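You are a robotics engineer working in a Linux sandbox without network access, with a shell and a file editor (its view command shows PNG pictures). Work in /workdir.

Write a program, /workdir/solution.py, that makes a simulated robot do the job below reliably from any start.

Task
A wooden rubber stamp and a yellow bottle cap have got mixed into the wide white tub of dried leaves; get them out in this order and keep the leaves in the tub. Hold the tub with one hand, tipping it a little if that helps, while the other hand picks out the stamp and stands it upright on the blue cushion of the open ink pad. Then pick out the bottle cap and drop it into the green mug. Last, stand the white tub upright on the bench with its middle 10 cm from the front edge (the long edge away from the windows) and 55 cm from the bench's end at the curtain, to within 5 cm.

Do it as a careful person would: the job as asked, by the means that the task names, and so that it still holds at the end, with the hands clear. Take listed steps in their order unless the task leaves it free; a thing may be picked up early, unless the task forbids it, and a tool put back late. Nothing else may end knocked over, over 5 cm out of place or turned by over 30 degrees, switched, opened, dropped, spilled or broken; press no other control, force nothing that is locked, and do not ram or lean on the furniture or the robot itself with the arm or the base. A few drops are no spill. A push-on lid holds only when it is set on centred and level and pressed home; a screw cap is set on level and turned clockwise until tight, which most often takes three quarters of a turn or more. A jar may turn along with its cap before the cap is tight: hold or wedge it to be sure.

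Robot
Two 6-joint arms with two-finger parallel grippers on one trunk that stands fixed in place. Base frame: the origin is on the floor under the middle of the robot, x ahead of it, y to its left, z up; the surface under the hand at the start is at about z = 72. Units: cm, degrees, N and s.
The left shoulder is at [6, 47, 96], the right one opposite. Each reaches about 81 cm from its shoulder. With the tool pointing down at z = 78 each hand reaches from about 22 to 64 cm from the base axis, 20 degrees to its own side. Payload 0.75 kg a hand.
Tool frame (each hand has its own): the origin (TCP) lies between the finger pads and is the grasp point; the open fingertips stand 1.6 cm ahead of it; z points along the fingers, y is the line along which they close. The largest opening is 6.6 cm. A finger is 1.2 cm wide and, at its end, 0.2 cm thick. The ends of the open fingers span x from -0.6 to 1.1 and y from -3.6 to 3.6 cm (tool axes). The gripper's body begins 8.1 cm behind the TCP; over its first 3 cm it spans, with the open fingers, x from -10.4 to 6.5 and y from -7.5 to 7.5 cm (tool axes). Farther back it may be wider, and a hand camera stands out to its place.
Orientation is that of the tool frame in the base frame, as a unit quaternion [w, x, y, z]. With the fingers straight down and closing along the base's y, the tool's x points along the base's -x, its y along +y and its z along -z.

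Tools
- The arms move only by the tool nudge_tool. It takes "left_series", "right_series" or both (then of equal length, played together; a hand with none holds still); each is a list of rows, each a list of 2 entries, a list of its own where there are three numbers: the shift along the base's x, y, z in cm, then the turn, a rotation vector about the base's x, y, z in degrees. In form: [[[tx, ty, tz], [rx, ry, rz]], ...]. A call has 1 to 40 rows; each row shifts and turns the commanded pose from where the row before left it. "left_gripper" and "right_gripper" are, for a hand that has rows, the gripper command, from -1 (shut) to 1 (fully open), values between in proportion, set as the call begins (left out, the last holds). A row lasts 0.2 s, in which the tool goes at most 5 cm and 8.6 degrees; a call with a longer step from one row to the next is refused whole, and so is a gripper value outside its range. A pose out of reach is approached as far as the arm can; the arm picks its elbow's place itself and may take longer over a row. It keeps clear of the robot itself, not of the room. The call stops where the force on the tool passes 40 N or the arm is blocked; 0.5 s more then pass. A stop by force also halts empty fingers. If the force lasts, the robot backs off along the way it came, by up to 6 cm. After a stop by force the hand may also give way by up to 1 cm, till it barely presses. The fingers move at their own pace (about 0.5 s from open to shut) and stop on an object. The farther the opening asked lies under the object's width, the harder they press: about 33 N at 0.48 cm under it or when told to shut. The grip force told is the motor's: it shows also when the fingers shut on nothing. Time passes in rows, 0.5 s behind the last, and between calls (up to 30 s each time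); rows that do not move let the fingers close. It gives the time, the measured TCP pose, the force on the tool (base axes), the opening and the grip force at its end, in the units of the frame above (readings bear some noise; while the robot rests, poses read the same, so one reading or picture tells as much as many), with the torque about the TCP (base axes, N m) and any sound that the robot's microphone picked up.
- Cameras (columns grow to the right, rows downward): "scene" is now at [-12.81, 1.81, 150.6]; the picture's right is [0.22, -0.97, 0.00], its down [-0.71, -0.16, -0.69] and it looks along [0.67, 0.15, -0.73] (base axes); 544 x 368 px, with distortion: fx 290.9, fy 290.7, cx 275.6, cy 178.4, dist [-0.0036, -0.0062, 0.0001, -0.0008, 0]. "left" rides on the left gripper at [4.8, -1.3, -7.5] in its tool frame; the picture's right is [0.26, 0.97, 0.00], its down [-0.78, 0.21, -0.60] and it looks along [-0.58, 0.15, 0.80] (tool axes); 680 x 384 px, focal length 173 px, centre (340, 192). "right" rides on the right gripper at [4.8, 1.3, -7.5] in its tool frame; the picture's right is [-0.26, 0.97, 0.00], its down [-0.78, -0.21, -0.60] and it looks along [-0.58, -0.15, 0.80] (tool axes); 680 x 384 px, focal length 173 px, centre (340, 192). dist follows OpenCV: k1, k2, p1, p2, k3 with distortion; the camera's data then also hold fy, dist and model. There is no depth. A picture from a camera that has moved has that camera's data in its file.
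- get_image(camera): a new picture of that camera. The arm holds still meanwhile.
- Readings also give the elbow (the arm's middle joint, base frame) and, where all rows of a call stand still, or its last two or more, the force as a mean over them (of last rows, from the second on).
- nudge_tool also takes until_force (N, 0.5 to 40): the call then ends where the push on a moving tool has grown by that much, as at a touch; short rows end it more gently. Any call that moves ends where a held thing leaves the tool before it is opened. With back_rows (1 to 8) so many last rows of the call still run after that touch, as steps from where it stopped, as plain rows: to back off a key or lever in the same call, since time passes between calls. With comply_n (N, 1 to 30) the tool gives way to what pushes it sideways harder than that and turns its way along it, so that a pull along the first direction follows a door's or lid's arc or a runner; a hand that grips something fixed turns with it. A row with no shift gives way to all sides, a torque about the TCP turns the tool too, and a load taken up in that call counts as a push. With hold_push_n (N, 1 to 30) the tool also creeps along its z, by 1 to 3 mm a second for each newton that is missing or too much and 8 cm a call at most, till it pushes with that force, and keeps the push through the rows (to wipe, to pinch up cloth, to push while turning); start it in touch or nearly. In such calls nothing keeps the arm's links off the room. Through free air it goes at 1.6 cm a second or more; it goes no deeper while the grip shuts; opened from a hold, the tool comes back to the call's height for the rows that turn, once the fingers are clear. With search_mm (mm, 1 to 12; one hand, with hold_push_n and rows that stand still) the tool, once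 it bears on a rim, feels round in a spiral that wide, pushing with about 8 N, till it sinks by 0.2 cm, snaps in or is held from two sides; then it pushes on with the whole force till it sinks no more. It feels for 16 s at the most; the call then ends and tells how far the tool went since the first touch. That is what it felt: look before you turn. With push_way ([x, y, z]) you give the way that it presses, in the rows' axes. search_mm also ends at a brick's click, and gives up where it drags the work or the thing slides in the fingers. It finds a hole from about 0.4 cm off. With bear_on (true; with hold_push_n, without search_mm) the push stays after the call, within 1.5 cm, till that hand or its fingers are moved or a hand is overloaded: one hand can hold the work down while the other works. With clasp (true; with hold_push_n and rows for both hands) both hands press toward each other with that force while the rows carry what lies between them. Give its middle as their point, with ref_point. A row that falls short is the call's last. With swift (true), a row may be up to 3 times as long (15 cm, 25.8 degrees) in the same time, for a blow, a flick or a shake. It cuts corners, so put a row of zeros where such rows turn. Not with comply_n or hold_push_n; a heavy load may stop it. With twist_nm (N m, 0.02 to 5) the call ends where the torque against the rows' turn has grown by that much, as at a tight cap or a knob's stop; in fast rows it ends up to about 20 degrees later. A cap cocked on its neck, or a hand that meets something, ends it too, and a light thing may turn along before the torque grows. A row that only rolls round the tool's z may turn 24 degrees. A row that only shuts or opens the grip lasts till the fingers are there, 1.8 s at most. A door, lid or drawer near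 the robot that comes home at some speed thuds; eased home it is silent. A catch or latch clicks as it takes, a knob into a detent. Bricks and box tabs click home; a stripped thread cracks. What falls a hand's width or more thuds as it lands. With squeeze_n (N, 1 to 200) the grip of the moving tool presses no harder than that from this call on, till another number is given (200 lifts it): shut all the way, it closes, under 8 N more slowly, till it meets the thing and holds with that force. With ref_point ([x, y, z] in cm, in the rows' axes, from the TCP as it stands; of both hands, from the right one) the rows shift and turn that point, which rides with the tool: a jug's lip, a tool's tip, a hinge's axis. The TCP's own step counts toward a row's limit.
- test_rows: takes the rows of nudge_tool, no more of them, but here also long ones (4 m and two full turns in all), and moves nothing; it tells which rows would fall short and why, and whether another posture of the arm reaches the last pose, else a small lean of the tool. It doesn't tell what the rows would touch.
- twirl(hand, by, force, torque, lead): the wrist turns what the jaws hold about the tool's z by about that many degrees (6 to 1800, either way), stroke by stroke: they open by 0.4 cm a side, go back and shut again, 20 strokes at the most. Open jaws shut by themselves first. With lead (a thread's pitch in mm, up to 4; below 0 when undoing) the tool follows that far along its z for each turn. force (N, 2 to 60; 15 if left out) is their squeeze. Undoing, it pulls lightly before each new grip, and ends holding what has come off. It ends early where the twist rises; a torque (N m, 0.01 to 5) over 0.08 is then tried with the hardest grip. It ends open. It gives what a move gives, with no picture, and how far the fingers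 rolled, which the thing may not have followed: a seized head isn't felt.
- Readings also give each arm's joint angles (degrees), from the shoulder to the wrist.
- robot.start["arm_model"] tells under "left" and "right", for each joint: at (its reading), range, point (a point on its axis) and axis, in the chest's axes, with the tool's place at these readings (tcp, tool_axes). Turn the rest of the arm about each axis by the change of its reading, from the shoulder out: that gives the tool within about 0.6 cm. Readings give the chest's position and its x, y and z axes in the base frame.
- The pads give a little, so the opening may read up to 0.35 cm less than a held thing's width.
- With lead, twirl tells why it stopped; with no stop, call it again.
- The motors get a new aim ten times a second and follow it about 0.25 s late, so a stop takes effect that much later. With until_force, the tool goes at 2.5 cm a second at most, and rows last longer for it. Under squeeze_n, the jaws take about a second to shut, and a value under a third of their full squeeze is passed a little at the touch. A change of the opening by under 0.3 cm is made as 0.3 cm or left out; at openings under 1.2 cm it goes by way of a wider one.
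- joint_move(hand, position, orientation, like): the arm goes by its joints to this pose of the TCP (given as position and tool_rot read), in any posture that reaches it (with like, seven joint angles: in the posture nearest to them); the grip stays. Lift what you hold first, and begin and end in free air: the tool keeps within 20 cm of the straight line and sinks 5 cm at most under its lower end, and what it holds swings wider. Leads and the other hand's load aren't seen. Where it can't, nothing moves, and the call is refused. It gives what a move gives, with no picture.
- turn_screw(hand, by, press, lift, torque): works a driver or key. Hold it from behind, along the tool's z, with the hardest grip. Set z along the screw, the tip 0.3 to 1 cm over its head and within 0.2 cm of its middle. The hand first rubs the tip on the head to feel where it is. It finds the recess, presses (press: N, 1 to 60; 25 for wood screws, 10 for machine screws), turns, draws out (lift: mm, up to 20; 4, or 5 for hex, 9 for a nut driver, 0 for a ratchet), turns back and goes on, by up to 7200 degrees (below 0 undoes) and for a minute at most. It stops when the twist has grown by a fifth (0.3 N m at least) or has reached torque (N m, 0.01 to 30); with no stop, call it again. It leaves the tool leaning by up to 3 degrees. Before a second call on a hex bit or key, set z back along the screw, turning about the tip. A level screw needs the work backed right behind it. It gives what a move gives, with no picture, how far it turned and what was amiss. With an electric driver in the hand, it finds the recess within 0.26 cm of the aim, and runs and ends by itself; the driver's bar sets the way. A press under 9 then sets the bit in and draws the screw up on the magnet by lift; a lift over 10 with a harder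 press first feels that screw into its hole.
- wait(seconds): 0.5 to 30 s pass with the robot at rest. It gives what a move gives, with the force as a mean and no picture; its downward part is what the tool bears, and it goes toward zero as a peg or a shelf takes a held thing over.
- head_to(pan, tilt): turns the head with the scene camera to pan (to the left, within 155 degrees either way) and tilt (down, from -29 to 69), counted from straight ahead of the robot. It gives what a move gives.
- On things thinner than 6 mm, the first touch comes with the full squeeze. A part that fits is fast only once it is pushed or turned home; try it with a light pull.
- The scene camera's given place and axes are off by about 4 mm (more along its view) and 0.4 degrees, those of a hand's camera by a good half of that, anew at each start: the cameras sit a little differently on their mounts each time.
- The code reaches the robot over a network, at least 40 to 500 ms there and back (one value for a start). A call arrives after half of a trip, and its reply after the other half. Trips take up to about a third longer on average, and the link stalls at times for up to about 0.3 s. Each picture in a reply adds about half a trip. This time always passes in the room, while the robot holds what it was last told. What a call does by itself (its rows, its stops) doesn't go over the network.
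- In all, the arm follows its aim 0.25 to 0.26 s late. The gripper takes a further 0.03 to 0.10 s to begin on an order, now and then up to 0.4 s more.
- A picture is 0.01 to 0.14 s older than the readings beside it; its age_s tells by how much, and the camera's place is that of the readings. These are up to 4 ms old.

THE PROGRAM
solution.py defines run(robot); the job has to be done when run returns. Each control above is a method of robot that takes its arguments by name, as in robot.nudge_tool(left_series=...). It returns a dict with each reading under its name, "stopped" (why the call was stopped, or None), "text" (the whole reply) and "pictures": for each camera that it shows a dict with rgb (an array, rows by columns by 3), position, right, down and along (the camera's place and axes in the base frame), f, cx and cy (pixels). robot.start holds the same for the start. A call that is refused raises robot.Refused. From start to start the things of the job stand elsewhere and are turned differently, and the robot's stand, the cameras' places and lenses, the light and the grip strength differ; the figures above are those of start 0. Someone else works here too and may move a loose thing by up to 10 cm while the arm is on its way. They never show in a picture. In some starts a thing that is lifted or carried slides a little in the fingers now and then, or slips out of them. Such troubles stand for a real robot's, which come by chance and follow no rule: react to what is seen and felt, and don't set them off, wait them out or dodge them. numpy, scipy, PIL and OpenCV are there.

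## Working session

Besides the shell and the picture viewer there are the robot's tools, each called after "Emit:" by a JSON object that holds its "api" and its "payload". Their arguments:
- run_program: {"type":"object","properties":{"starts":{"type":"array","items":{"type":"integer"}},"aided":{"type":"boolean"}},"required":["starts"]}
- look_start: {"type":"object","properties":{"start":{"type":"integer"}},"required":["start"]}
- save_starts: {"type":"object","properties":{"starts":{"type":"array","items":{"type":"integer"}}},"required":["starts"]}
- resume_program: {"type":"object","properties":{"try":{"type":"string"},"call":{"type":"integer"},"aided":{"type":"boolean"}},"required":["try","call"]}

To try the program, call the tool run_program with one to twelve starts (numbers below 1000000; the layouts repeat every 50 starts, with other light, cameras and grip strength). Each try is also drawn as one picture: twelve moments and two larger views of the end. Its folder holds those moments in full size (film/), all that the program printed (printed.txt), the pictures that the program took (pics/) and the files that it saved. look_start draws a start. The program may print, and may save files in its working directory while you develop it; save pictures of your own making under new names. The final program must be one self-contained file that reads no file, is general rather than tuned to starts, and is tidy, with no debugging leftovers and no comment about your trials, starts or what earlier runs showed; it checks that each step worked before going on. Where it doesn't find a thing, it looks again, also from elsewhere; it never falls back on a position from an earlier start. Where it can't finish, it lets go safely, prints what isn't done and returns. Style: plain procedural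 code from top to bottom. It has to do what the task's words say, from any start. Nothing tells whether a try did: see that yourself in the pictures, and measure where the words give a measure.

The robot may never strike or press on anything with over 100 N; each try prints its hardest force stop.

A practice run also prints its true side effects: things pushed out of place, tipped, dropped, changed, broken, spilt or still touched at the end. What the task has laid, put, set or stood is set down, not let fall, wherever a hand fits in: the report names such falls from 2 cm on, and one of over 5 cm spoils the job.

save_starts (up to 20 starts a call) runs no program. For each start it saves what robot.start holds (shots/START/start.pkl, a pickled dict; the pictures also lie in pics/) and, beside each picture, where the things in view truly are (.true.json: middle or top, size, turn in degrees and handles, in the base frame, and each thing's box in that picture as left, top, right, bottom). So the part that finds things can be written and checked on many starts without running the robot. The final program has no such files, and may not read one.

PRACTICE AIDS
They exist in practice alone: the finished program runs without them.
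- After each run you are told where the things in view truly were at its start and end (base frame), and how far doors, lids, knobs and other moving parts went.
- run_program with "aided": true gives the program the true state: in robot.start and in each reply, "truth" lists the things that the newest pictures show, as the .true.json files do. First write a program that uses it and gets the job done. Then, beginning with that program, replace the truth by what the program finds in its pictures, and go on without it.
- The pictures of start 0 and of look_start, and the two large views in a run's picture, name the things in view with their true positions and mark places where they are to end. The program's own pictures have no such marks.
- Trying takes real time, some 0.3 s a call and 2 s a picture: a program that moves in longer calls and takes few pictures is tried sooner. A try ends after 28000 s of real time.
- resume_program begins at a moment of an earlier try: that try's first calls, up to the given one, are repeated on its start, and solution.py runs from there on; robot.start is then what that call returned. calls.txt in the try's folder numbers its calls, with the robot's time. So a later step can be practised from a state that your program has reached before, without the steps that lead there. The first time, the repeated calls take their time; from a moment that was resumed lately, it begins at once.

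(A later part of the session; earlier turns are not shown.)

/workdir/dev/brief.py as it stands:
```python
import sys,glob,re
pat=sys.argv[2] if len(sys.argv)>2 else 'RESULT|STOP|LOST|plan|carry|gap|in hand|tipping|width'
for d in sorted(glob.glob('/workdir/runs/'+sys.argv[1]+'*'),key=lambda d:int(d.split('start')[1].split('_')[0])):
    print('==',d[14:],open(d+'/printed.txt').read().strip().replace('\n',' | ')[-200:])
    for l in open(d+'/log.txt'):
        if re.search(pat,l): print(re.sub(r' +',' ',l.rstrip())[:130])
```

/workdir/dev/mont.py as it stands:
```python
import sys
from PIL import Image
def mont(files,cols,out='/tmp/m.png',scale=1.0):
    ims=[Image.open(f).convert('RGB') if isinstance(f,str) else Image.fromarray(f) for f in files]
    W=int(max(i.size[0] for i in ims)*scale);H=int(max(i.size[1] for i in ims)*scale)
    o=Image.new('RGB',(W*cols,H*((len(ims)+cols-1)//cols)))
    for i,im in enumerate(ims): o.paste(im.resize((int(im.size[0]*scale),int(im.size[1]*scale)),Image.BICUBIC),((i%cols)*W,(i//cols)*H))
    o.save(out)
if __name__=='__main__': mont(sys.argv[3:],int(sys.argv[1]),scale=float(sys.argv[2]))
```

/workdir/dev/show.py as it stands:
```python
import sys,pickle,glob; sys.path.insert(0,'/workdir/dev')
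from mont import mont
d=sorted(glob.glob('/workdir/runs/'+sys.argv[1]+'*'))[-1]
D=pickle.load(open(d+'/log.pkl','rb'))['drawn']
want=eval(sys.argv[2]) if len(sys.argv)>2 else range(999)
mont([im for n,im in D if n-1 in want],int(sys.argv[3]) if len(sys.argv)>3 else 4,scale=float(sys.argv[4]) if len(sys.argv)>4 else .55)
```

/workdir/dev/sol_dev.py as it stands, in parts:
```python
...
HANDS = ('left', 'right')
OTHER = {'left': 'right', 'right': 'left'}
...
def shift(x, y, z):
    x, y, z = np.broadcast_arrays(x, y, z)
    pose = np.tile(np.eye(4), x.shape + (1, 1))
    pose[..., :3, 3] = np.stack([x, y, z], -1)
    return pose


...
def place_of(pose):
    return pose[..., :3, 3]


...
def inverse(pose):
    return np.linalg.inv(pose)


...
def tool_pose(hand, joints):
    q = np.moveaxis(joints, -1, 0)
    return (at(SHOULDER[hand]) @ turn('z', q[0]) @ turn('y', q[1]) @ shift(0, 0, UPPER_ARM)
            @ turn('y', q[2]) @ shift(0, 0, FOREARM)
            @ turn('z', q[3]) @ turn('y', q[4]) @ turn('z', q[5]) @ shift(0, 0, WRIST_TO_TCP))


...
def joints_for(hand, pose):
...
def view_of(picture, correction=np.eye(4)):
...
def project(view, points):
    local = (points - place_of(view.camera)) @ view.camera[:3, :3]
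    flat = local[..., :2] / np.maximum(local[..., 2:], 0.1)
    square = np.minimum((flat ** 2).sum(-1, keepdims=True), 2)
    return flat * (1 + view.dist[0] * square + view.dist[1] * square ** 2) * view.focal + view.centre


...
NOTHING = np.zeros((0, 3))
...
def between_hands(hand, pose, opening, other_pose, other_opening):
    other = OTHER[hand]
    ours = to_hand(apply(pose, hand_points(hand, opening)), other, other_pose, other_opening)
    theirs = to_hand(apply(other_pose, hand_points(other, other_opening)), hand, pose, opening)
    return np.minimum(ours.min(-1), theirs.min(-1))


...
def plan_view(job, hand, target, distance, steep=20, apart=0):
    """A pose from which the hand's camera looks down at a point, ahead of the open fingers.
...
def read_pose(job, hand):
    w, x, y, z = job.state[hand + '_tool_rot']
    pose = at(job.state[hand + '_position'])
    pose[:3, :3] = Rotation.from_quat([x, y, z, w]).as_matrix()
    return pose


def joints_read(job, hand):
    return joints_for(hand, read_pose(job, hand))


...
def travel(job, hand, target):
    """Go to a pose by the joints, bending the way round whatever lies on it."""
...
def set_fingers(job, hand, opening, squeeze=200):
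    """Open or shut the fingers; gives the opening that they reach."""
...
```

Emit:
{"api": "run_program", "payload": {"starts": [26,27,28,29,30,31]}}

```text
start 26: the program ran to its end; ended at 370 s after 179 calls; force stops 0; side effects: none; picture: runs/033_start26/film.png
truly, at the start (base frame, cm): leaf tub middle [44.6, -3.9, 74.8], turned -90.0 degrees; rubber stamp middle [45.6, -3.7, 76.3], turned -89.0 degrees; pad top [43.4, 15.6, 73.4], turned 165.0 degrees; lid middle [42.3, -4.0, 73.0], turned -90.0 degrees; mug middle [42.8, -25.3, 76.7], turned 57.0 degrees; packing bench top [58.5, -16.0, 72.0], turned -90.0 degrees; ink pad middle [42.5, 12.1, 72.8], turned 165.0 degrees; unsealed tea bag middle [59.9, 16.3, 72.5], its own corners [[62.1, 20.3, 72.6], [56.7, 19.6, 72.6], [57.7, 12.7, 72.5], [63.1, 13.4, 72.5]], 100% lying open; crimping iron jaw middle [60.1, 0.7, 73.5], turned to 16.0 degrees (shut 16.0, open 0.0); mini crimping iron middle [63.2, -1.2, 73.5], turned 93.0 degrees
truly, at the end (base frame, cm): leaf tub middle [33.5, -5.0, 74.8], turned -77.0 degrees; rubber stamp middle [44.8, 14.9, 77.3], turned -11.0 degrees; pad top [43.4, 15.6, 73.4], turned 165.0 degrees; mug middle [48.1, -22.9, 76.7], turned 58.0 degrees; packing bench top [58.5, -16.0, 72.0], turned -90.0 degrees; ink pad middle [42.5, 12.1, 72.8], turned 165.0 degrees; dried leaf middle [64.5, 39.8, 72.4], turned 15.0 degrees; crimping iron cord middle [65.3, -44.0, 72.9]; leaf sack middle [72.7, -30.7, 90.8], turned -90.0 degrees
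truly, parts that move: crimping iron jaw turns from 16 (shut) to 0 (open) degrees: 16 at the start, 16 to 16 on the way, 16 at the end; scale lid turns from 0 (shut) to 180 (open) degrees: 180 at the start, 180 to 180 on the way, 180 at the end; scale power key slides from 0 (shut) to 2 (open) mm: -0 at the start, -0 to -0 on the way, -0 at the end; scale tare key slides from 0 (shut) to 2 (open) mm: -0 at the start, -0 to -0 on the way, -0 at the end; crimping iron switch slides from 0 (shut) to 7 (open) mm: 7 at the start, 7 to 7 on the way, 7 at the end
Done: the stamp is on the cushion, the cap in the mug and the tub at its place.
time 370.3 pictures 44

start 27: the program ran to its end; ended at 348 s after 202 calls; force stops 0; side effects: none; picture: runs/033_start27/film.png
truly, at the start (base frame, cm): leaf tub middle [44.6, 1.1, 74.8], turned -90.0 degrees; rubber stamp middle [45.6, 1.3, 76.3], turned -89.0 degrees; pad top [29.6, 22.5, 73.4], turned -110.0 degrees; lid middle [42.3, 1.0, 73.0], turned -90.0 degrees; mug middle [33.3, -15.3, 76.7], turned -15.0 degrees; packing bench top [58.5, -11.0, 72.0], turned -90.0 degrees; ink pad middle [33.0, 21.3, 72.8], turned -110.0 degrees; unsealed tea bag middle [59.9, 21.3, 72.5], its own corners [[62.1, 25.3, 72.6], [56.7, 24.6, 72.6], [57.7, 17.7, 72.5], [63.1, 18.4, 72.5]], 100% lying open; crimping iron jaw middle [60.1, 5.7, 73.5], turned to 16.0 degrees (shut 16.0, open 0.0); mini crimping iron middle [63.2, 3.8, 73.5], turned 93.0 degrees; leaf sack middle [72.7, -25.7, 90.8], turned -90.0 degrees
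truly, at the end (base frame, cm): leaf tub middle [33.5, -0.9, 74.8], turned -144.0 degrees; rubber stamp middle [29.2, 22.2, 77.3], turned -110.0 degrees; pad top [29.6, 22.5, 73.4], turned -110.0 degrees; mug middle [31.5, -21.4, 76.7], turned -15.0 degrees; packing bench top [58.5, -11.0, 72.0], turned -90.0 degrees; ink pad middle [33.0, 21.3, 72.8], turned -110.0 degrees; crimping iron cord middle [65.3, -39.0, 72.9]; unsealed tea bag middle [59.9, 21.3, 72.5], its own corners [[62.1, 25.3, 72.6], [56.7, 24.6, 72.6], [57.7, 17.7, 72.5], [63.1, 18.4, 72.5]], 100% lying open; leaf sack middle [72.7, -25.7, 90.8], turned -90.0 degrees
truly, parts that move: crimping iron jaw turns from 16 (shut) to 0 (open) degrees: 16 at the start, 16 to 16 on the way, 16 at the end; scale lid turns from 0 (shut) to 180 (open) degrees: 180 at the start, 180 to 180 on the way, 180 at the end; scale power key slides from 0 (shut) to 2 (open) mm: -0 at the start, -0 to -0 on the way, -0 at the end; scale tare key slides from 0 (shut) to 2 (open) mm: -0 at the start, -0 to -0 on the way, -0 at the end; crimping iron switch slides from 0 (shut) to 7 (open) mm: 7 at the start, 7 to 7 on the way, 7 at the end
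Done: the stamp is on the cushion, the cap in the mug and the tub at its place.
time 347.6 pictures 51

start 28: the program ran to its end; ended at 349 s after 210 calls; force stops 0; side effects: none; picture: runs/033_start28/film.png
truly, at the start (base frame, cm): leaf tub middle [44.6, -3.9, 74.8], turned -90.0 degrees; rubber stamp middle [45.6, -3.7, 76.3], turned -89.0 degrees; pad top [40.8, 19.9, 73.4], turned 87.0 degrees; lid middle [42.3, -4.0, 73.0], turned -90.0 degrees; mug middle [33.3, -28.4, 76.7], turned -97.0 degrees; packing bench top [58.5, -16.0, 72.0], turned -90.0 degrees; ink pad middle [37.2, 20.1, 72.8], turned 87.0 degrees; leaf sack middle [72.7, -30.7, 90.8], turned -90.0 degrees; crimping iron jaw middle [60.1, 0.7, 73.5], turned to 16.0 degrees (shut 16.0, open 0.0); mini crimping iron middle [63.2, -1.2, 73.5], turned 93.0 degrees
truly, at the end (base frame, cm): leaf tub middle [33.9, -4.5, 74.8], turned -46.0 degrees; rubber stamp middle [41.1, 19.3, 77.3], turned -94.0 degrees; pad top [40.8, 19.9, 73.4], turned 87.0 degrees; lid middle [35.0, -26.2, 73.3], turned -58.0 degrees; mug middle [33.3, -28.4, 76.7], turned -97.0 degrees; packing bench top [58.5, -16.0, 72.0], turned -90.0 degrees; ink pad middle [37.2, 20.1, 72.8], turned 87.0 degrees; crimping iron cord middle [65.3, -44.0, 72.9]; leaf sack middle [72.7, -30.7, 90.8], turned -90.0 degrees; unsealed tea bag middle [59.9, 16.3, 72.5], its own corners [[62.1, 20.3, 72.6], [56.7, 19.6, 72.6], [57.7, 12.7, 72.5], [63.1, 13.4, 72.5]], 100% lying open
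truly, parts that move: crimping iron jaw turns from 16 (shut) to 0 (open) degrees: 16 at the start, 16 to 16 on the way, 16 at the end; scale lid turns from 0 (shut) to 180 (open) degrees: 180 at the start, 180 to 180 on the way, 180 at the end; scale power key slides from 0 (shut) to 2 (open) mm: -0 at the start, -0 to -0 on the way, -0 at the end; scale tare key slides from 0 (shut) to 2 (open) mm: -0 at the start, -0 to -0 on the way, -0 at the end; crimping iron switch slides from 0 (shut) to 7 (open) mm: 7 at the start, 7 to 7 on the way, 7 at the end
Done: the stamp is on the cushion, the cap in the mug and the tub at its place.
time 348.7 pictures 51

start 29: the program ran to its end; ended at 343 s after 182 calls; force stops 0; side effects: none; picture: runs/033_start29/film.png
truly, at the start (base frame, cm): leaf tub middle [39.6, 6.1, 74.8], turned -90.0 degrees; rubber stamp middle [40.6, 6.3, 76.3], turned -89.0 degrees; pad top [28.6, 21.7, 73.4], turned -34.0 degrees; lid middle [37.3, 6.0, 73.0], turned -90.0 degrees; mug middle [41.9, -25.4, 76.7], turned -146.0 degrees; packing bench top [53.5, -6.0, 72.0], turned -90.0 degrees; leaf sack middle [67.7, -20.7, 90.8], turned -90.0 degrees; ink pad middle [30.6, 24.7, 72.8], turned -34.0 degrees; crimping iron jaw middle [55.1, 10.7, 73.5], turned to 16.0 degrees (shut 16.0, open 0.0); mini crimping iron middle [58.2, 8.8, 73.5], turned 93.0 degrees; crimping iron cord middle [60.2, -34.0, 72.9]; scale lid middle [65.8, 2.3, 73.9], turned to 180.0 degrees (shut 0.0, open 180.0)
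truly, at the end (base frame, cm): leaf tub middle [28.3, 5.7, 74.8], turned -155.0 degrees; rubber stamp middle [29.7, 21.6, 77.3], turned 145.0 degrees; pad top [28.6, 21.7, 73.4], turned -34.0 degrees; mug middle [41.9, -25.4, 76.7], turned -146.0 degrees; packing bench top [53.5, -6.0, 72.0], turned -90.0 degrees; ink pad middle [30.6, 24.6, 72.8], turned -34.0 degrees; unsealed tea bag middle [54.9, 26.3, 72.5], its own corners [[57.1, 30.3, 72.6], [51.7, 29.6, 72.6], [52.7, 22.6, 72.5], [58.1, 23.4, 72.5]], 100% lying open; crimping iron cord middle [60.2, -34.0, 72.9]; dried leaf middle [59.5, 49.8, 72.4], turned 15.0 degrees; leaf sack middle [67.7, -20.7, 90.8], turned -90.0 degrees; crimping iron plug middle [60.0, -65.5, 76.4], turned 180.0 degrees
truly, parts that move: crimping iron jaw turns from 16 (shut) to 0 (open) degrees: 16 at the start, 16 to 16 on the way, 16 at the end; scale lid turns from 0 (shut) to 180 (open) degrees: 180 at the start, 180 to 180 on the way, 180 at the end; crimping iron switch slides from 0 (shut) to 7 (open) mm: 7 at the start, 7 to 7 on the way, 7 at the end; scale power key slides from 0 (shut) to 2 (open) mm: -0 at the start, -0 to -0 on the way, -0 at the end; scale tare key slides from 0 (shut) to 2 (open) mm: -0 at the start, -0 to -0 on the way, -0 at the end
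Done: the stamp is on the cushion, the cap in the mug and the tub at its place.
time 343.3 pictures 44

start 30: the program ran to its end; ended at 304 s after 181 calls; force stops 1, the hardest at 40 N; side effects: none; picture: runs/033_start30/film.png
truly, at the start (base frame, cm): leaf tub middle [44.6, 6.1, 74.8], turned -90.0 degrees; rubber stamp middle [45.6, 6.3, 76.3], turned -89.0 degrees; pad top [49.4, 33.2, 73.4], turned 154.0 degrees; lid middle [42.3, 6.0, 73.0], turned -90.0 degrees; mug middle [47.4, -21.3, 76.7], turned -29.0 degrees; packing bench top [58.5, -6.0, 72.0], turned -90.0 degrees; ink pad middle [47.8, 29.9, 72.8], turned 154.0 degrees; crimping iron jaw middle [60.1, 10.7, 73.5], turned to 16.0 degrees (shut 16.0, open 0.0); unsealed tea bag middle [59.9, 26.3, 72.5], its own corners [[62.1, 30.3, 72.6], [56.7, 29.6, 72.6], [57.7, 22.7, 72.5], [63.1, 23.4, 72.5]], 100% lying open; mini crimping iron middle [63.2, 8.8, 73.5], turned 93.0 degrees
truly, at the end (base frame, cm): leaf tub middle [32.5, 4.9, 74.8], turned -169.0 degrees; rubber stamp middle [49.8, 32.8, 77.3], turned -25.0 degrees; pad top [49.4, 33.2, 73.4], turned 154.0 degrees; mug middle [47.4, -21.3, 76.7], turned -29.0 degrees; packing bench top [58.5, -6.0, 72.0], turned -90.0 degrees; ink pad middle [47.8, 29.9, 72.8], turned 154.0 degrees; unsealed tea bag middle [59.9, 26.3, 72.5], its own corners [[62.1, 30.3, 72.6], [56.7, 29.6, 72.6], [57.7, 22.7, 72.5], [63.1, 23.4, 72.5]], 100% lying open; crimping iron cord middle [65.3, -34.0, 72.9]
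truly, parts that move: crimping iron jaw turns from 16 (shut) to 0 (open) degrees: 16 at the start, 16 to 16 on the way, 16 at the end; scale lid turns from 0 (shut) to 180 (open) degrees: 180 at the start, 180 to 180 on the way, 180 at the end; scale power key slides from 0 (shut) to 2 (open) mm: -0 at the start, -0 to -0 on the way, -0 at the end; scale tare key slides from 0 (shut) to 2 (open) mm: -0 at the start, -0 to -0 on the way, -0 at the end; crimping iron switch slides from 0 (shut) to 7 (open) mm: 7 at the start, 7 to 7 on the way, 7 at the end
Done: the stamp is on the cushion, the cap in the mug and the tub at its place.
time 304.0 pictures 46

start 31: the program ran to its end; ended at 373 s after 216 calls; force stops 0; side effects: none; picture: runs/033_start31/film.png
truly, at the start (base frame, cm): leaf tub middle [49.6, -3.9, 74.8], turned -90.0 degrees; rubber stamp middle [50.6, -3.7, 76.3], turned -89.0 degrees; pad top [50.8, 17.0, 73.4], turned 168.0 degrees; lid middle [47.3, -4.0, 73.0], turned -90.0 degrees; mug middle [51.4, -30.0, 76.7], turned -15.0 degrees; packing bench top [63.5, -16.0, 72.0], turned -90.0 degrees; ink pad middle [50.0, 13.5, 72.8], turned 168.0 degrees; crimping iron jaw middle [65.1, 0.7, 73.5], turned to 16.0 degrees (shut 16.0, open 0.0); unsealed tea bag middle [64.9, 16.3, 72.5], its own corners [[67.1, 20.3, 72.6], [61.7, 19.6, 72.6], [62.7, 12.7, 72.5], [68.1, 13.4, 72.5]], 100% lying open; mini crimping iron middle [68.2, -1.2, 73.5], turned 93.0 degrees
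truly, at the end (base frame, cm): leaf tub middle [38.8, -6.0, 74.8], turned -153.0 degrees; rubber stamp middle [50.5, 16.3, 77.3], turned -32.0 degrees; pad top [50.8, 17.0, 73.4], turned 168.0 degrees; mug middle [51.4, -30.0, 76.7], turned -15.0 degrees; packing bench top [63.5, -16.0, 72.0], turned -90.0 degrees; ink pad middle [50.0, 13.5, 72.8], turned 168.0 degrees
truly, parts that move: crimping iron jaw turns from 16 (shut) to 0 (open) degrees: 16 at the start, 16 to 16 on the way, 16 at the end; scale lid turns from 0 (shut) to 180 (open) degrees: 180 at the start, 180 to 180 on the way, 180 at the end; scale power key slides from 0 (shut) to 2 (open) mm: -0 at the start, -0 to -0 on the way, -0 at the end; scale tare key slides from 0 (shut) to 2 (open) mm: -0 at the start, -0 to -0 on the way, -0 at the end; crimping iron switch slides from 0 (shut) to 7 (open) mm: 7 at the start, 7 to 7 on the way, 7 at the end
Done: the stamp is on the cushion, the cap in the mug and the tub at its place.
time 373.0 pictures 51
```

```bash
cd /workdir; cp -r src dev/src_v5; python dev/brief.py 033 "RESULT|STOP|LOST|plan|carry|gap|in hand|refit|pinch| cap " | cut -c1-118; python dev/leaves.py 033
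```

```text
== 033_start26 Done: the stamp is on the cushion, the cap in the mug and the tub at its place. | time 370.3 pictures 4
 33.1 RESULT stamp [-6.54 18.2 5.20] -73.4 0.00
 33.1 plan stamp True 3.00 [14.8 39.3 20.0 0.00 0.30 0.89 0.33 -133.2 -39.5 0.56 0.00 0.00]
 33.1 plan moved stamp 1.42 [11.2 35.1 11.7 0.00 0.30 0.62 1.54 -128.3 -36.1 0.65 -2.92 2.19]
 33.1 carry hand=right grip=[-153.4 0.03 0.89] end=[41.8 -2.28] yaw=0.02 bow=0.02 price=0.00
 61.7 pinch [-153.4 0.03 0.89] off [-0.15 -0.00 0.17]
 95.0 RESULT stamp [-2.88 17.0 5.20] -67.9 0.00
 95.0 plan stamp True 1.52 [8.78 33.5 11.5 0.00 0.30 0.85 2.84 -128.1 -37.0 0.58 0.00 0.00]
121.8 pinch [-128.1 -37.0 0.58] off [-0.03 -0.10 0.09]
138.1 refit stamp [-0.46 0.06 -0.11] share 0.69
138.1 replan stamp 1.14 [5.95 31.8 7.53 0.00 0.30 0.91 3.90 -225.7 -20.6 0.91 0.00 0.00]
140.9 refit stamp [0.07 -0.13 -0.11] share 0.69
145.4 gap 1.20 off [-0.10 0.07 0.09]
165.2 in hand [0.59 -0.06 -0.67] [-2.28 0.50 4.79] 0.95 width 2.58
173.9 in hand [0.44 0.63 -0.61] [-6.64 -10.9 -0.78] 0.83 width 2.58
178.8 in hand [-0.29 0.03 0.36] [-0.17 5.25 1.81] 0.81 width 2.58
199.4 RESULT stamp [-1.50 0.36 6.20] 4.27 0.00
213.1 cap [42.9 -1.37 73.1] from tub [1.84 0.70] share 0.98 score 359.5
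213.1 plan cap True 1.64 [12.5 20.1 0.82 0.11 -0.40 -44.6 0.26 0.00 0.00 0.00]
240.4 pinch [20.3 -44.6 0.26] off [-0.06 0.10 -0.03]
264.0 refit cap [-0.29 0.17 -0.01] share 0.96
264.0 replan cap 0.58 [1.91 21.5 0.98 0.01 179.0 3.14 0.32 0.00 0.00 0.00]
267.9 refit cap [-0.03 -0.03 0.01] share 0.97
271.0 gap 0.70 off [0.07 0.04 0.01]
301.2 RESULT cap in mug 0.83
311.4 RESULT tub [6.83 3.44] goal [34.4 -5.60]
311.4 carry hand=left grip=[149.3 0.02 0.77] end=[34.4 -5.60] yaw=0.15 bow=0.01 price=0.00
330.6 pinch [149.3 0.02 0.77] off [-0.11 0.17 0.06]
358.2 RESULT tub [-0.07 0.15] goal [34.4 -5.60]
364.5 RESULT stamp [-1.47 0.32 6.20] 2.97 0.00
== 033_start27 Done: the stamp is on the cushion, the cap in the mug and the tub at its place. | time 347.6 pictures 5
 18.2 RESULT stamp [14.5 21.9 5.20] 22.0 0.00
 18.2 plan stamp True 1.25 [0.18 37.4 15.5 0.00 0.30 0.17 -1.78 -140.6 -32.0 0.66 0.00 0.00]
 39.4 pinch [-140.6 -32.0 0.66] off [0.04 0.08 0.13]
 52.9 refit stamp [-0.12 -0.20 -0.10] share 0.63
 52.9 replan stamp 0.92 [0.27 37.0 15.7 0.00 0.30 0.19 0.01 -180.3 23.4 0.61 0.00 0.00]
 54.8 refit stamp [0.01 -0.26 -0.11] share 0.63
 57.5 gap 1.27 off [-0.07 -0.03 0.20]
 74.0 in hand [0.53 -0.23 -0.79] [0.38 6.36 8.21] 0.97 width 2.46
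 81.3 in hand [-0.07 -0.00 -0.02] [-0.01 -2.17 1.13] 0.98 width 2.46
 83.5 in hand [0.11 0.01 -0.07] [-0.26 -1.70 0.03] 0.97 width 2.46
101.6 RESULT stamp [0.49 -0.24 6.20] 0.07 0.00
117.7 cap [42.7 1.04 73.1] from tub [-2.07 -0.29] share 0.87 score 324.6
117.7 plan cap True 72.4 [18.7 0.00 0.45 -0.50 -40.2 44.5 0.56 0.00 0.00 0.00]
117.7 plan moved cap 1.39 [1.76 22.2 0.80 0.03 -14.6 -57.0 0.21 -1.13 -6.44 -98.0]
117.7 carry hand=right grip=[-75.1 13.5 0.66] end=[43.7 -5.06] yaw=-97.0 bow=-0.15 price=0.10
134.8 pinch [-75.1 13.5 0.66] off [0.10 0.14 0.14]
170.4 cap [44.1 -4.71 73.1] from tub [0.61 0.73] share 0.89 score 316.4
170.4 plan cap True 3.80 [40.1 12.0 0.90 -0.05 25.5 -46.8 0.67 0.00 0.00 0.00]
170.4 plan moved cap 0.93 [6.42 15.6 0.65 0.16 -7.34 -53.7 0.48 -3.03 -0.18 38.2]
170.4 carry hand=right grip=[-36.6 0.01 0.53] end=[40.5 -5.61] yaw=38.2 bow=0.02 price=0.00
187.6 pinch [-36.6 0.01 0.53] off [0.01 0.01 0.25]
216.0 cap [40.3 -4.97 73.1] from tub [0.00 0.76] share 0.89 score 312.3
216.0 plan cap True 0.88 [3.52 15.5 0.96 0.08 -8.95 -51.3 0.94 0.00 0.00 0.00]
242.9 pinch [140.0 -51.3 0.94] off [0.08 0.07 0.03]
258.4 refit cap [0.02 0.13 0.03] share 0.85
258.4 replan cap 0.29 [6.93 15.4 0.76 0.02 67.7 -9.81 0.29 0.00 0.00 0.00]
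261.7 refit cap [0.05 0.02 -0.01] share 0.84
266.2 gap 0.38 off [0.55 -0.07 -0.17]
294.5 RESULT cap in mug 0.72
302.1 RESULT tub [6.72 -5.30] goal [34.0 -0.57]
302.1 carry hand=right grip=[-58.5 0.02 0.81] end=[34.0 -0.56] yaw=-0.12 bow=-0.00 price=0.00
316.4 pinch [-58.5 0.02 0.81] off [0.11 0.40 -0.03]
338.8 RESULT tub [0.04 0.12] goal [34.0 -0.57]
343.3 RESULT stamp [0.43 -0.38 6.20] -1.97 0.00
== 033_start28 Done: the stamp is on the cushion, the cap in the mug and the tub at its place. | time 348.7 pictures 5
 29.0 RESULT stamp [-23.4 -5.80 5.20] 5.66 0.00
 29.0 plan stamp True 1.66 [10.8 39.8 20.8 0.00 0.30 0.69 -0.06 -136.1 -38.7 0.60 0.00 0.00]
 49.6 pinch [-136.1 -38.7 0.60] off [-0.01 -0.03 0.02]
 63.3 refit stamp [-0.17 -0.50 -0.04] share 0.77
 63.3 replan stamp 2.43 [12.0 39.2 23.4 0.00 0.30 0.93 -0.72 -67.3 -47.1 0.96 0.00 0.00]
 65.2 refit stamp [0.01 -0.15 -0.05] share 0.76
 68.7 gap 1.11 off [0.03 -0.04 0.07]
 85.3 in hand [0.33 -0.15 -0.67] [0.10 4.20 -0.12] 0.96 width 2.58
 92.9 in hand [0.02 -0.03 0.04] [0.68 -2.37 -0.20] 0.96 width 2.58
 94.8 in hand [0.04 -0.01 0.01] [-0.37 -0.38 0.55] 0.96 width 2.58
113.1 RESULT stamp [-0.63 -0.21 6.20] -1.62 0.00
129.0 cap [42.7 -3.31 73.1] from tub [-2.17 -0.06] share 0.76 score 251.3
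129.0 plan cap True 29.2 [-40.0 7.06 0.71 0.12 -17.8 52.2 0.16 0.00 0.00 0.00]
129.0 plan moved cap 0.75 [0.73 24.0 0.83 -0.10 -12.9 -49.2 0.40 -3.05 -2.89 -86.3]
129.0 carry hand=right grip=[-84.0 0.24 0.59] end=[41.8 -6.14] yaw=-86.4 bow=-0.02 price=0.00
143.8 pinch [-84.0 0.24 0.59] off [-0.12 0.06 0.02]
176.2 cap [43.1 -6.44 73.1] from tub [1.07 -0.87] share 0.79 score 250.4
176.2 plan cap True 20.3 [40.0 34.0 0.97 -0.11 45.0 -55.0 0.37 0.00 0.00 0.00]
176.2 plan moved cap 0.91 [0.12 19.3 0.70 -0.03 -14.2 -55.4 0.32 -0.72 -0.30 126.2]
176.2 carry hand=right grip=[-84.5 5.71 0.59] end=[41.3 -5.85] yaw=126.3 bow=0.63 price=0.01
193.4 pinch [-84.5 5.71 0.59] off [-0.02 0.14 0.17]
227.0 cap [41.7 -4.68 73.1] from tub [0.13 1.04] share 0.76 score 230.6
227.0 plan cap True 0.60 [0.28 18.9 0.85 -0.12 -13.5 -56.9 0.38 0.00 0.00 0.00]
248.5 pinch [29.6 -56.9 0.38] off [-0.17 -0.26 0.05]
262.1 refit cap [0.32 -0.54 0.05] share 0.73
262.1 replan cap 0.02 [34.4 9.51 1.00 -0.01 118.0 7.08 0.21 0.00 0.00 0.00]
267.2 refit cap [0.03 -0.03 -0.04] share 0.71
271.7 gap 0.68 off [0.44 -0.05 -0.15]
296.3 RESULT cap in mug 0.63
303.8 RESULT tub [8.73 -3.49] goal [33.4 -4.35]
303.8 carry hand=right grip=[-159.9 -0.03 0.59] end=[33.4 -4.35] yaw=-0.20 bow=-0.01 price=0.00
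317.0 pinch [-159.9 -0.03 0.59] off [0.23 0.05 0.04]
338.9 RESULT tub [0.04 0.04] goal [33.4 -4.35]
343.4 RESULT stamp [-0.55 -0.09 6.20] -0.84 0.00
== 033_start29 Done: the stamp is on the cushion, the cap in the mug and the tub at its place. | time 343.3 pictures 4
 17.3 RESULT stamp [18.6 -6.26 5.20] -56.1 0.00
 17.3 plan stamp True 1.65 [-43.1 34.5 -0.94 0.00 0.30 0.01 -8.05 -168.0 -50.3 0.76 0.00 0.00]
 40.8 pinch [-168.0 -50.3 0.76] off [-0.04 -0.10 -0.01]
 56.5 refit stamp [-0.23 -0.15 -0.12] share 0.61
 56.5 replan stamp 0.83 [-39.6 38.4 3.73 0.00 0.30 0.34 -7.24 -169.8 -50.0 0.79 0.00 0.00]
 59.3 refit stamp [-0.11 -0.24 -0.12] share 0.62
 63.0 gap 2.01 off [0.02 -0.09 0.18]
 95.0 in hand [-0.35 0.02 -1.29] [-17.5 -14.7 5.66] 0.95 width 2.31
111.9 in hand [0.58 -0.33 0.47] [-12.3 -7.30 2.21] 0.75 width 2.11
115.0 in hand [-0.75 -0.13 -0.83] [11.6 5.81 -4.25] 0.85 width 2.11
133.2 RESULT stamp [0.94 0.53 6.20] 0.34 0.00
148.7 cap [37.2 6.80 73.1] from tub [-2.18 -0.45] share 0.74 score 234.8
148.7 plan cap True 112.8 [-40.0 4.52 0.73 0.48 -21.4 43.1 0.95 0.00 0.00 0.00]
148.7 plan moved cap 0.68 [0.89 23.7 0.84 -0.07 -15.4 -54.3 0.43 -3.02 -10.6 -78.2]
148.7 carry hand=left grip=[-140.5 1.58 0.82] end=[36.4 -3.36] yaw=-78.2 bow=0.18 price=0.00
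175.2 pinch [-140.5 1.58 0.82] off [-0.01 0.05 0.22]
207.7 cap [37.1 -1.72 73.1] from tub [0.26 1.29] share 0.78 score 237.3
207.7 plan cap True 0.70 [5.77 18.9 0.68 -0.04 -8.39 -51.5 0.79 0.00 0.00 0.00]
234.5 pinch [148.5 -51.5 0.79] off [0.01 -0.00 0.08]
249.8 refit cap [-0.44 -0.38 0.03] share 0.74
249.8 replan cap 0.07 [-14.5 13.8 0.78 -0.03 11.3 2.34 0.54 0.00 0.00 0.00]
253.0 refit cap [-0.04 -0.02 -0.03] share 0.74
257.9 gap 0.67 off [0.23 0.17 -0.31]
287.4 RESULT cap in mug 0.76
295.6 RESULT tub [9.57 -9.32] goal [28.3 5.99]
295.6 carry hand=right grip=[-31.4 0.02 0.75] end=[28.3 5.98] yaw=0.15 bow=-0.01 price=0.00
309.9 pinch [-31.4 0.02 0.75] off [-0.03 0.02 0.07]
335.0 RESULT tub [-0.10 0.06] goal [28.3 5.99]
338.8 RESULT stamp [0.90 0.72 6.20] -0.15 0.00
== 033_start30 Done: the stamp is on the cushion, the cap in the mug and the tub at its place. | time 304.0 pictures 4
 16.5 RESULT stamp [-8.62 26.2 5.20] -63.8 0.00
 16.5 plan stamp True 1.22 [159.4 38.8 14.4 0.00 0.30 0.28 -5.55 -167.4 -34.6 0.72 0.00 0.00]
 39.8 pinch [-167.4 -34.6 0.72] off [0.11 0.01 0.03]
 54.2 refit stamp [-0.15 -0.22 -0.16] share 0.51
 54.2 replan stamp 0.55 [154.6 36.1 15.6 0.00 0.30 0.09 -3.78 -171.8 46.6 0.90 0.00 0.00]
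 56.1 refit stamp [-0.15 -0.45 -0.13] share 0.48
 56.1 replan stamp 0.71 [158.1 40.8 17.9 0.00 0.30 0.42 -3.97 -183.2 32.7 0.11 0.00 0.00]
 58.5 refit stamp [-0.22 -0.51 -0.16] share 0.55
 58.5 replan stamp 1.44 [158.0 40.0 18.1 0.00 0.30 0.35 -4.18 -223.7 54.0 0.00 0.00 0.00]
 61.6 refit stamp [-0.21 -0.18 -0.12] share 0.59
 65.1 gap 1.47 off [-0.01 0.04 0.06]
 80.2 in hand [0.81 0.10 -1.33] [-3.19 -5.61 14.5] 0.97 width 2.30
 87.7 in hand [0.05 0.14 -0.10] [3.14 1.76 1.48] 0.82 width 2.30
 89.6 in hand [-0.04 0.05 0.18] [-0.95 -0.85 -1.10] 0.84 width 2.30
109.4 RESULT stamp [-0.40 0.31 6.20] -1.89 0.00
125.4 cap [42.1 5.24 74.5] from tub [-1.94 -3.12] share 0.83 score 110.6
125.4 plan cap True 100.4 [40.0 0.00 0.07 -0.50 -45.0 51.1 0.08 0.00 0.00 0.00]
125.4 plan moved cap 1.02 [0.04 34.0 0.83 0.23 -10.2 -40.0 0.01 -9.77 -11.0 -113.8]
125.4 carry hand=left grip=[-156.0 0.36 0.73] end=[34.3 -2.65] yaw=-113.9 bow=-0.12 price=0.00
151.2 pinch [-156.0 0.36 0.73] off [0.05 0.07 0.07]
188.8 cap [32.0 0.19 74.3] from tub [-1.79 2.95] share 0.83 score 253.7
188.8 plan cap True 0.17 [0.00 34.0 0.99 0.07 -9.55 -39.0 0.13 0.00 0.00 0.00]
210.8 pinch [-134.2 -39.0 0.13] off [0.07 -0.17 0.01]
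222.8 refit cap [-0.36 -1.39 -1.02] share 0.81
222.8 replan cap 1.48 [-16.4 20.6 0.86 0.01 167.5 -6.10 0.83 0.00 0.00 0.00]
226.1 refit cap [0.05 -0.06 -0.08] share 0.72
230.3 gap 0.52 off [-0.15 -0.04 0.11]
233.6 STOPPED right stopped in row 6 (right hand): the force on the tool passed its limit at 40 N (the readings are fr
256.5 RESULT cap in mug 0.59
263.4 RESULT tub [2.01 -7.17] goal [33.3 5.44]
263.4 carry hand=right grip=[18.3 -0.11 0.63] end=[33.3 5.43] yaw=-0.04 bow=0.01 price=0.00
276.0 pinch [18.3 -0.11 0.63] off [0.03 -0.12 0.20]
296.6 RESULT tub [-0.05 0.11] goal [33.3 5.44]
299.9 RESULT stamp [-0.41 0.22 6.20] -0.03 0.00
== 033_start31 Done: the stamp is on the cushion, the cap in the mug and the tub at its place. | time 373.0 pictures 5
 31.2 RESULT stamp [-4.28 20.5 5.20] -73.6 0.00
 31.2 plan stamp True 6.28 [15.7 42.7 25.7 0.00 0.30 0.71 1.27 -131.5 -22.1 0.55 0.00 0.00]
 31.2 plan moved stamp 0.89 [-40.8 24.9 14.2 0.00 0.30 0.67 -1.99 -100.6 46.3 0.36 -11.0 7.37]
 31.2 carry hand=right grip=[-108.6 3.90 0.23] end=[38.5 3.92] yaw=-0.21 bow=0.50 price=0.00
 60.0 pinch [-108.6 3.90 0.23] off [0.12 -0.01 0.02]
 91.9 RESULT stamp [6.90 15.9 5.20] -68.8 0.00
 91.9 plan stamp True 1.57 [-42.7 25.3 19.4 0.00 0.30 0.54 -0.18 -101.9 46.1 0.47 0.00 0.00]
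118.5 pinch [-101.9 46.1 0.47] off [-0.07 -0.03 0.13]
133.6 refit stamp [-0.40 -0.14 -0.04] share 0.69
133.6 replan stamp 1.13 [-38.9 23.9 14.8 0.00 0.30 0.91 -0.31 -97.4 -48.4 0.33 0.00 0.00]
135.6 refit stamp [-0.05 -0.17 -0.06] share 0.69
140.2 gap 1.80 off [0.07 0.11 0.04]
155.9 in hand [-0.08 -0.30 -0.24] [6.22 4.37 -25.2] 0.98 width 2.54
163.5 in hand [0.25 -0.12 0.03] [-2.15 -2.96 0.82] 0.94 width 2.54
165.2 in hand [-0.14 -0.03 -0.03] [1.19 2.33 -0.91] 0.93 width 2.54
185.4 RESULT stamp [0.25 0.87 6.20] -20.0 0.00
199.1 cap [37.6 5.26 73.2] from tub [-2.03 1.63] share 0.74 score 232.5
199.1 plan cap True 11.9 [-40.0 34.0 0.66 0.24 -6.92 48.5 0.74 0.00 0.00 0.00]
199.1 plan moved cap 1.34 [2.42 25.8 0.85 0.06 -7.51 -42.7 0.02 5.03 -10.9 -52.7]
199.1 carry hand=right grip=[-150.4 -2.01 0.29] end=[44.6 -7.28] yaw=-52.8 bow=-0.14 price=0.00
216.7 pinch [-150.4 -2.01 0.29] off [0.06 -0.05 0.02]
244.8 cap [44.5 -4.82 73.1] from tub [-0.35 2.30] share 0.74 score 216.3
244.8 plan cap True 1.88 [-1.98 24.2 0.57 0.00 -14.6 -48.5 0.45 0.00 0.00 0.00]
265.0 pinch [138.5 -48.5 0.45] off [-0.13 -0.17 0.08]
280.1 refit cap [-0.13 -1.75 0.03] share 0.72
280.1 replan cap 2.62 [-30.6 13.1 0.92 0.03 19.3 0.62 0.07 0.00 0.00 0.00]
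283.1 refit cap [-0.09 0.07 -0.07] share 0.72
286.6 gap 0.53 off [0.03 -0.03 0.14]
313.1 RESULT cap in mug 0.62
320.9 RESULT tub [9.24 -2.55] goal [37.3 -4.65]
320.9 carry hand=right grip=[-51.6 -0.02 0.36] end=[37.4 -4.65] yaw=-0.09 bow=0.02 price=0.00
337.6 pinch [-51.6 -0.02 0.36] off [0.08 0.08 -0.14]
361.6 RESULT tub [-0.02 -0.12] goal [37.3 -4.65]
367.0 RESULT stamp [0.28 0.93 6.20] -21.7 0.00
033_start26 [1] [2] p+0 C [1] [1] p-37 stamp [1] p-45 cap [1] [1] p+0 C [1] [0]
033_start27 [0] [0] p-32 stamp [0] p+14 C [0] [0] p+0 C [0] [0] p-51 cap [0] [0] p+0 C [0] [0]
033_start28 [2] [2] p-39 stamp [5] p+0 C [5] [5] p+6 C [4] [5] p-57 cap [5] [5] p-0 C [5] [4]
033_start29 [2] [2] p-50 stamp [6] p+2 C [6] [8] p-52 cap [6] [6] p+0 C [6] [6]
033_start30 [2] [1] p-35 stamp [1] p+0 C [1] [2] p-39 cap [2] [1] p-0 C [1] [2]
033_start31 [1] [1] p+4 C [1] [1] p+46 stamp [0] p-2 C [1] [2] p-48 cap [1] [1] p-0 C [1] [1]
```

```bash
cd /workdir && awk '$1>205 && $1<245' runs/033_start30/log.txt | cut -c1-420; python dev/show.py 033_start30 "[2,7,8,9,10,11,13,16,19,26,30,31,32,33,34,35]" 4 0.6
```

```text
207.0    see left tub pic 28 [0.14 0.14 -0.09] share 0.61
207.0       learn left err [-0.14 -0.14 0.09 0.02 -0.22] offs [0.32 -1.15 1.00 -1.01 1.28 0.31]
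209.1    move left 0 left [-0.15 0.43 -0.32] [-0.01 -0.04 -0.03]
210.0    move left 1 left [0.02 -0.16 -0.04] [-0.30 -0.04 0.10]
210.8    pinch [-134.2 -39.0 0.13] off [0.07 -0.17 0.01]
211.9    fingers left 2.35 -> 2.32 0.00 None
213.1    fingers left 1.80 -> 1.84 0.10 None
214.3    fingers left 1.25 -> 1.24 0.00 None
216.1    fingers left 0 -> 0.48 3.10 None
217.1    fingers left 0 -> 0.40 24.9 None
218.4    fingers right 4.05 -> 4.02 0.00 None
222.8    see right tub pic 30 [1.65 0.80 0.33] share 0.51
222.8       learn right err [-1.65 -0.80 -0.33 2.43 1.35] offs [-0.71 -0.08 0.70 2.55 -0.82 3.36]
222.8    refit cap [-0.36 -1.39 -1.02] share 0.81
222.8 replan cap 1.48 [-16.4 20.6 0.86 0.01 167.5 -6.10 0.83 0.00 0.00 0.00]
222.8    bend right [-4.82 -2.55 -2.92 -0.25 -4.37 -0.34] 0.02
226.1    see right tub pic 31 [-0.37 0.09 -0.11] share 0.47
226.1       learn right err [0.37 -0.09 0.11 0.79 0.14] offs [-0.99 -0.10 0.58 2.76 -0.66 3.86]
226.1    refit cap [0.05 -0.06 -0.08] share 0.72
228.4    move right 0 left [0.27 0.04 -0.10] [-0.00 -0.11 0.17]
229.4    move right 1 left [0.20 0.00 -0.18] [0.07 -0.15 0.03]
230.3    move right 2 left [0.03 -0.11 -0.16] [-0.16 -0.04 -0.04]
230.3    gap 0.52 off [-0.15 -0.04 0.11]
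232.0    fingers right 0 -> 2.76 13.3 None
233.6 STOPPED right stopped in row 6 (right hand): the force on the tool passed its limit at 40 N (the readings are from after the stop) (hand on the other arm); the commanded pose is now the measured one [-4.20 -5.60 6.40]
233.6    bend right [-1.38 -5.15 -1.96 0.77 -2.30 -1.04] 0.02
239.0    move right 0 left [-0.13 -0.17 -0.08] [-0.38 0.73 -0.16]
239.0    see right mug pic 34 [0.07 0.89 -0.02] share 0.80
239.0       learn right err [-0.07 -0.89 0.02 3.36 0.96] offs [-1.08 -0.09 0.58 2.71 -0.39 3.76]
241.6    move right 0 left [-0.37 -0.12 -0.20] [-0.50 0.16 -0.15]
242.6    move right 1 left [-0.37 -0.05 -0.33] [-0.24 0.54 -0.04]
243.5    move right 2 left [-0.01 -0.06 -0.04] [-0.01 0.26 -0.15]
243.5    see right mug pic 35 [-0.13 -0.21 -0.09] share 0.66
243.5       learn right err [0.13 0.21 0.09 1.38 -0.88] offs [-1.08 -0.12 0.54 2.78 -0.35 3.75]
244.9    fingers right 4.65 -> 4.64 0.00 None
```

View /tmp/m.png

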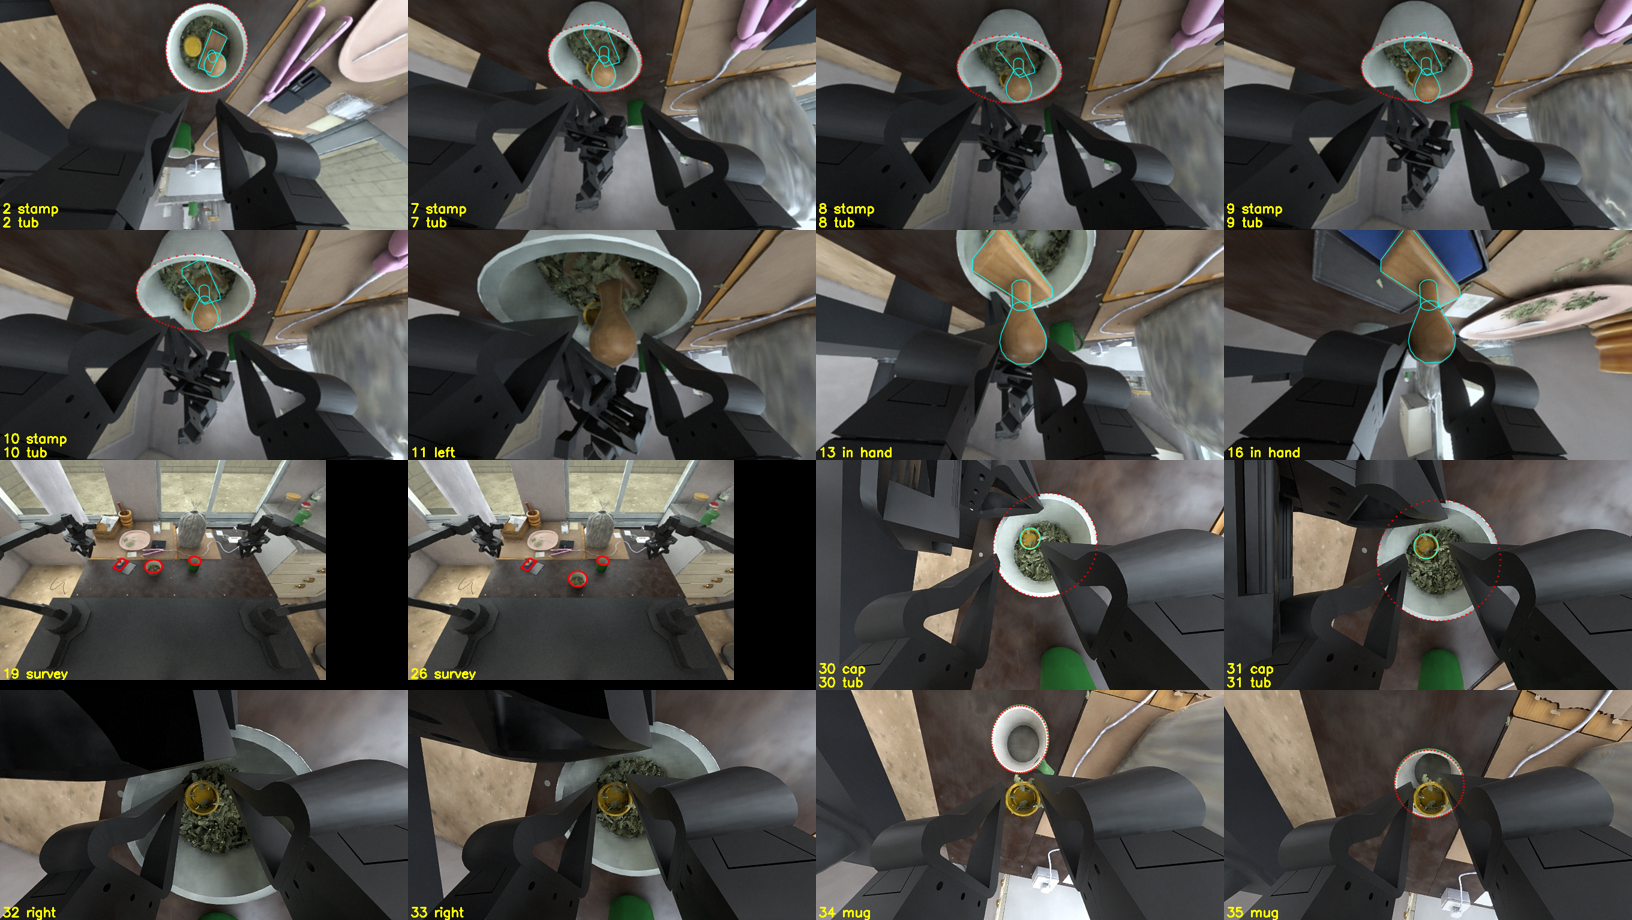

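```bash
cd /workdir && sed -n 14,36p runs/033_start30/calls.txt; awk '$1>30 && $1<55' runs/033_start30/log.txt | cut -c1-160; cat > /tmp/q.py <<'EOF'
import sys,pickle,glob; sys.path.insert(0,'/workdir/dev')
from sol_dev import *
np.set_printoptions(precision=2,suppress=True,linewidth=170)
D=pickle.load(open('/workdir/runs/033_start30/log.pkl','rb'))
st=pickle.load(open('/workdir/shots/30/start.pkl','rb')); j0=SimpleNamespace(state=st)
eye={h:view_of(st['pictures'][h],inverse(read_pose(j0,h))).camera for h in HANDS}
def tool(h,k,off):
    P=view_of(D['pictures'][k]).camera@inverse(eye[h]); return tool_pose(h,joints_for(h,P)+off)
L=tool('left',29,np.array([0.32,-1.15,1.00,-1.01,1.28,0.31])); R=tool('right',32,np.array([-0.99,-0.10,0.58,2.76,-0.66,3.86]))
for d in range(0,10): print(d,between_hands('right',R@shift(0,0,-d),2.8,L,0.4))
print(place_of(inverse(R)@tool('right',33,np.array([-0.99,-0.10,0.58,2.76,-0.66,3.86]))))
EOF
python /tmp/q.py
```

```text
14 26.0 s get_image
15 31.6 s nudge_tool
16 32.6 s nudge_tool
17 32.7 s get_image
18 35.2 s nudge_tool
19 35.2 s get_image
20 37.0 s nudge_tool
21 37.9 s nudge_tool
22 38.9 s nudge_tool
23 39.8 s nudge_tool
24 40.9 s nudge_tool
25 41.9 s nudge_tool
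26 43.0 s nudge_tool
27 44.4 s nudge_tool
28 45.3 s nudge_tool
29 45.4 s get_image
30 46.6 s nudge_tool
31 52.1 s nudge_tool
32 53.1 s nudge_tool
33 54.2 s nudge_tool
34 54.2 s get_image
35 56.1 s nudge_tool
36 56.1 s get_image
 32.6    move right 0 left [0.06 0.20 -0.32] [-0.42 0.31 -0.58]
 32.6    see right tub pic 4 [-0.45 0.92 0.10] share 0.91
 32.6       learn right err [0.45 -0.92 -0.10 2.42 -0.79] offs [-0.74 -0.45 1.03 1.98 -0.04 1.46]
 32.6    bend right [-0.29 -1.83 -1.75 1.97 -0.83 1.08] 0.01
 35.2    see right tub pic 5 [0.02 0.05 0.06] share 0.63
 35.2       learn right err [-0.02 -0.05 -0.06 -0.02 -0.61] offs [-0.66 -0.49 1.40 2.60 -0.68 1.30]
 37.0    move right 0 left [-0.12 -0.12 -0.22] [-0.09 0.24 0.09]
 37.9    move right 1 left [0.22 0.05 0.10] [-0.05 -0.19 -0.36]
 38.9    move right 2 left [0.14 0.07 0.10] [0.01 -0.24 0.05]
 39.8    pinch [-167.4 -34.6 0.72] off [0.11 0.01 0.03]
 40.9    fingers right 2.35 -> 2.30 0.10 None
 41.9    fingers right 1.80 -> 1.80 0.10 None
 43.0    fingers right 1.25 -> 1.20 0.00 None
 44.4    fingers right 0 -> 0.64 15.5 None
 45.3    fingers right 0 -> 0.62 15.4 None
 46.6    fingers left 6.60 -> 6.60 0.00 None
 53.1    move left 0 left [-0.19 0.03 -1.03] [0.37 0.96 -0.31]
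 54.2    move left 1 left [-0.02 0.04 -0.32] [0.40 0.14 0.18]
 54.2    see left tub pic 7 [-0.40 1.87 0.12] share 0.78
 54.2       learn left err [0.40 -1.87 -0.12 -1.17 -0.00] offs [0.52 -0.89 1.21 0.04 0.84 0.36]
 54.2    refit stamp [-0.15 -0.22 -0.16] share 0.51
 54.2 replan stamp 0.55 [154.6 36.1 15.6 0.00 0.30 0.09 -3.78 -171.8 46.6 0.90 0.00 0.00]
0 0.13649926
1 0.32916054
2 0.787303
3 0.7130204
4 0.7130204
5 0.58409125
6 0.58409125
7 0.5209451
8 0.75206935
9 1.0655693
[ 0.01 -0.91 -1.86]
```

```bash
cd /workdir && cat > dev/probe_pinch.py <<'EOF'

def run(robot):
    job = SimpleNamespace(robot=robot, state=robot.start, holder=None, tub=None, pad=None, mug=None, stamp=None, cap=None, front=None,
                          load={h: NOTHING for h in HANDS}, offset={h: np.zeros(6) for h in HANDS}, pictures=[], drawn=[], drop_at={})
    job.aim = {h: joints_read(job, h) for h in HANDS}
    job.tub = shift(*TUB, 77.6)
    H = HOLDER; W = OTHER[H]
    travel(job, W, plan_view(job, W, place_of(job.tub), 9))
    ims = []
    def grab(label):
        g = robot.get_image(camera=W)
        T = g.get('truth') or []
        if isinstance(T, dict): T = T.get('things', T)
        v = view_of(g['pictures'][W]); u = project(v, place_of(job.tub) - (0, 0, 3)).astype(int)
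        im = cv2.resize(cv2.getRectSubPix(v.rgb, (150, 150), (float(u[0]), float(u[1]))), None, fx=2.2, fy=2.2, interpolation=cv2.INTER_CUBIC)
        cv2.putText(im, label, (4, 24), 0, 0.8, (255, 255, 0), 2); ims.append(im)
        print(label, job.state['time_s'], job.state[H + '_width'], job.state[H + '_grip_force'], job.state[H + '_position'],
              [(t['name'][-3:], t['centre'], t.get('yaw'), t.get('tilt')) for t in T if t['name'] in ('leaf tub', 'lid', 'rubber stamp')])
    grab('start')
    for op, sq in STEPS:
        if op is None: job.state = robot.wait(seconds=sq)
        else: set_fingers(job, H, op, sq)
        grab('%s %s' % (op, sq))
    while len(ims) % 5: ims.append(0 * ims[0])
    cv2.imwrite('sheet.png', np.vstack([np.hstack(ims[i:i + 5]) for i in range(0, len(ims), 5)])[..., ::-1])
EOF
cat dev/sol_dev.py dev/probe_pinch.py > solution.py; echo "TUB=(44.6,6.1); HOLDER='right'; STEPS=[(2.35,200),(1.8,200),(1.25,200),(0,2),(0,200),(None,3),(None,3),(None,3),(None,6)]" >> solution.py
```

```text
(no output)
```

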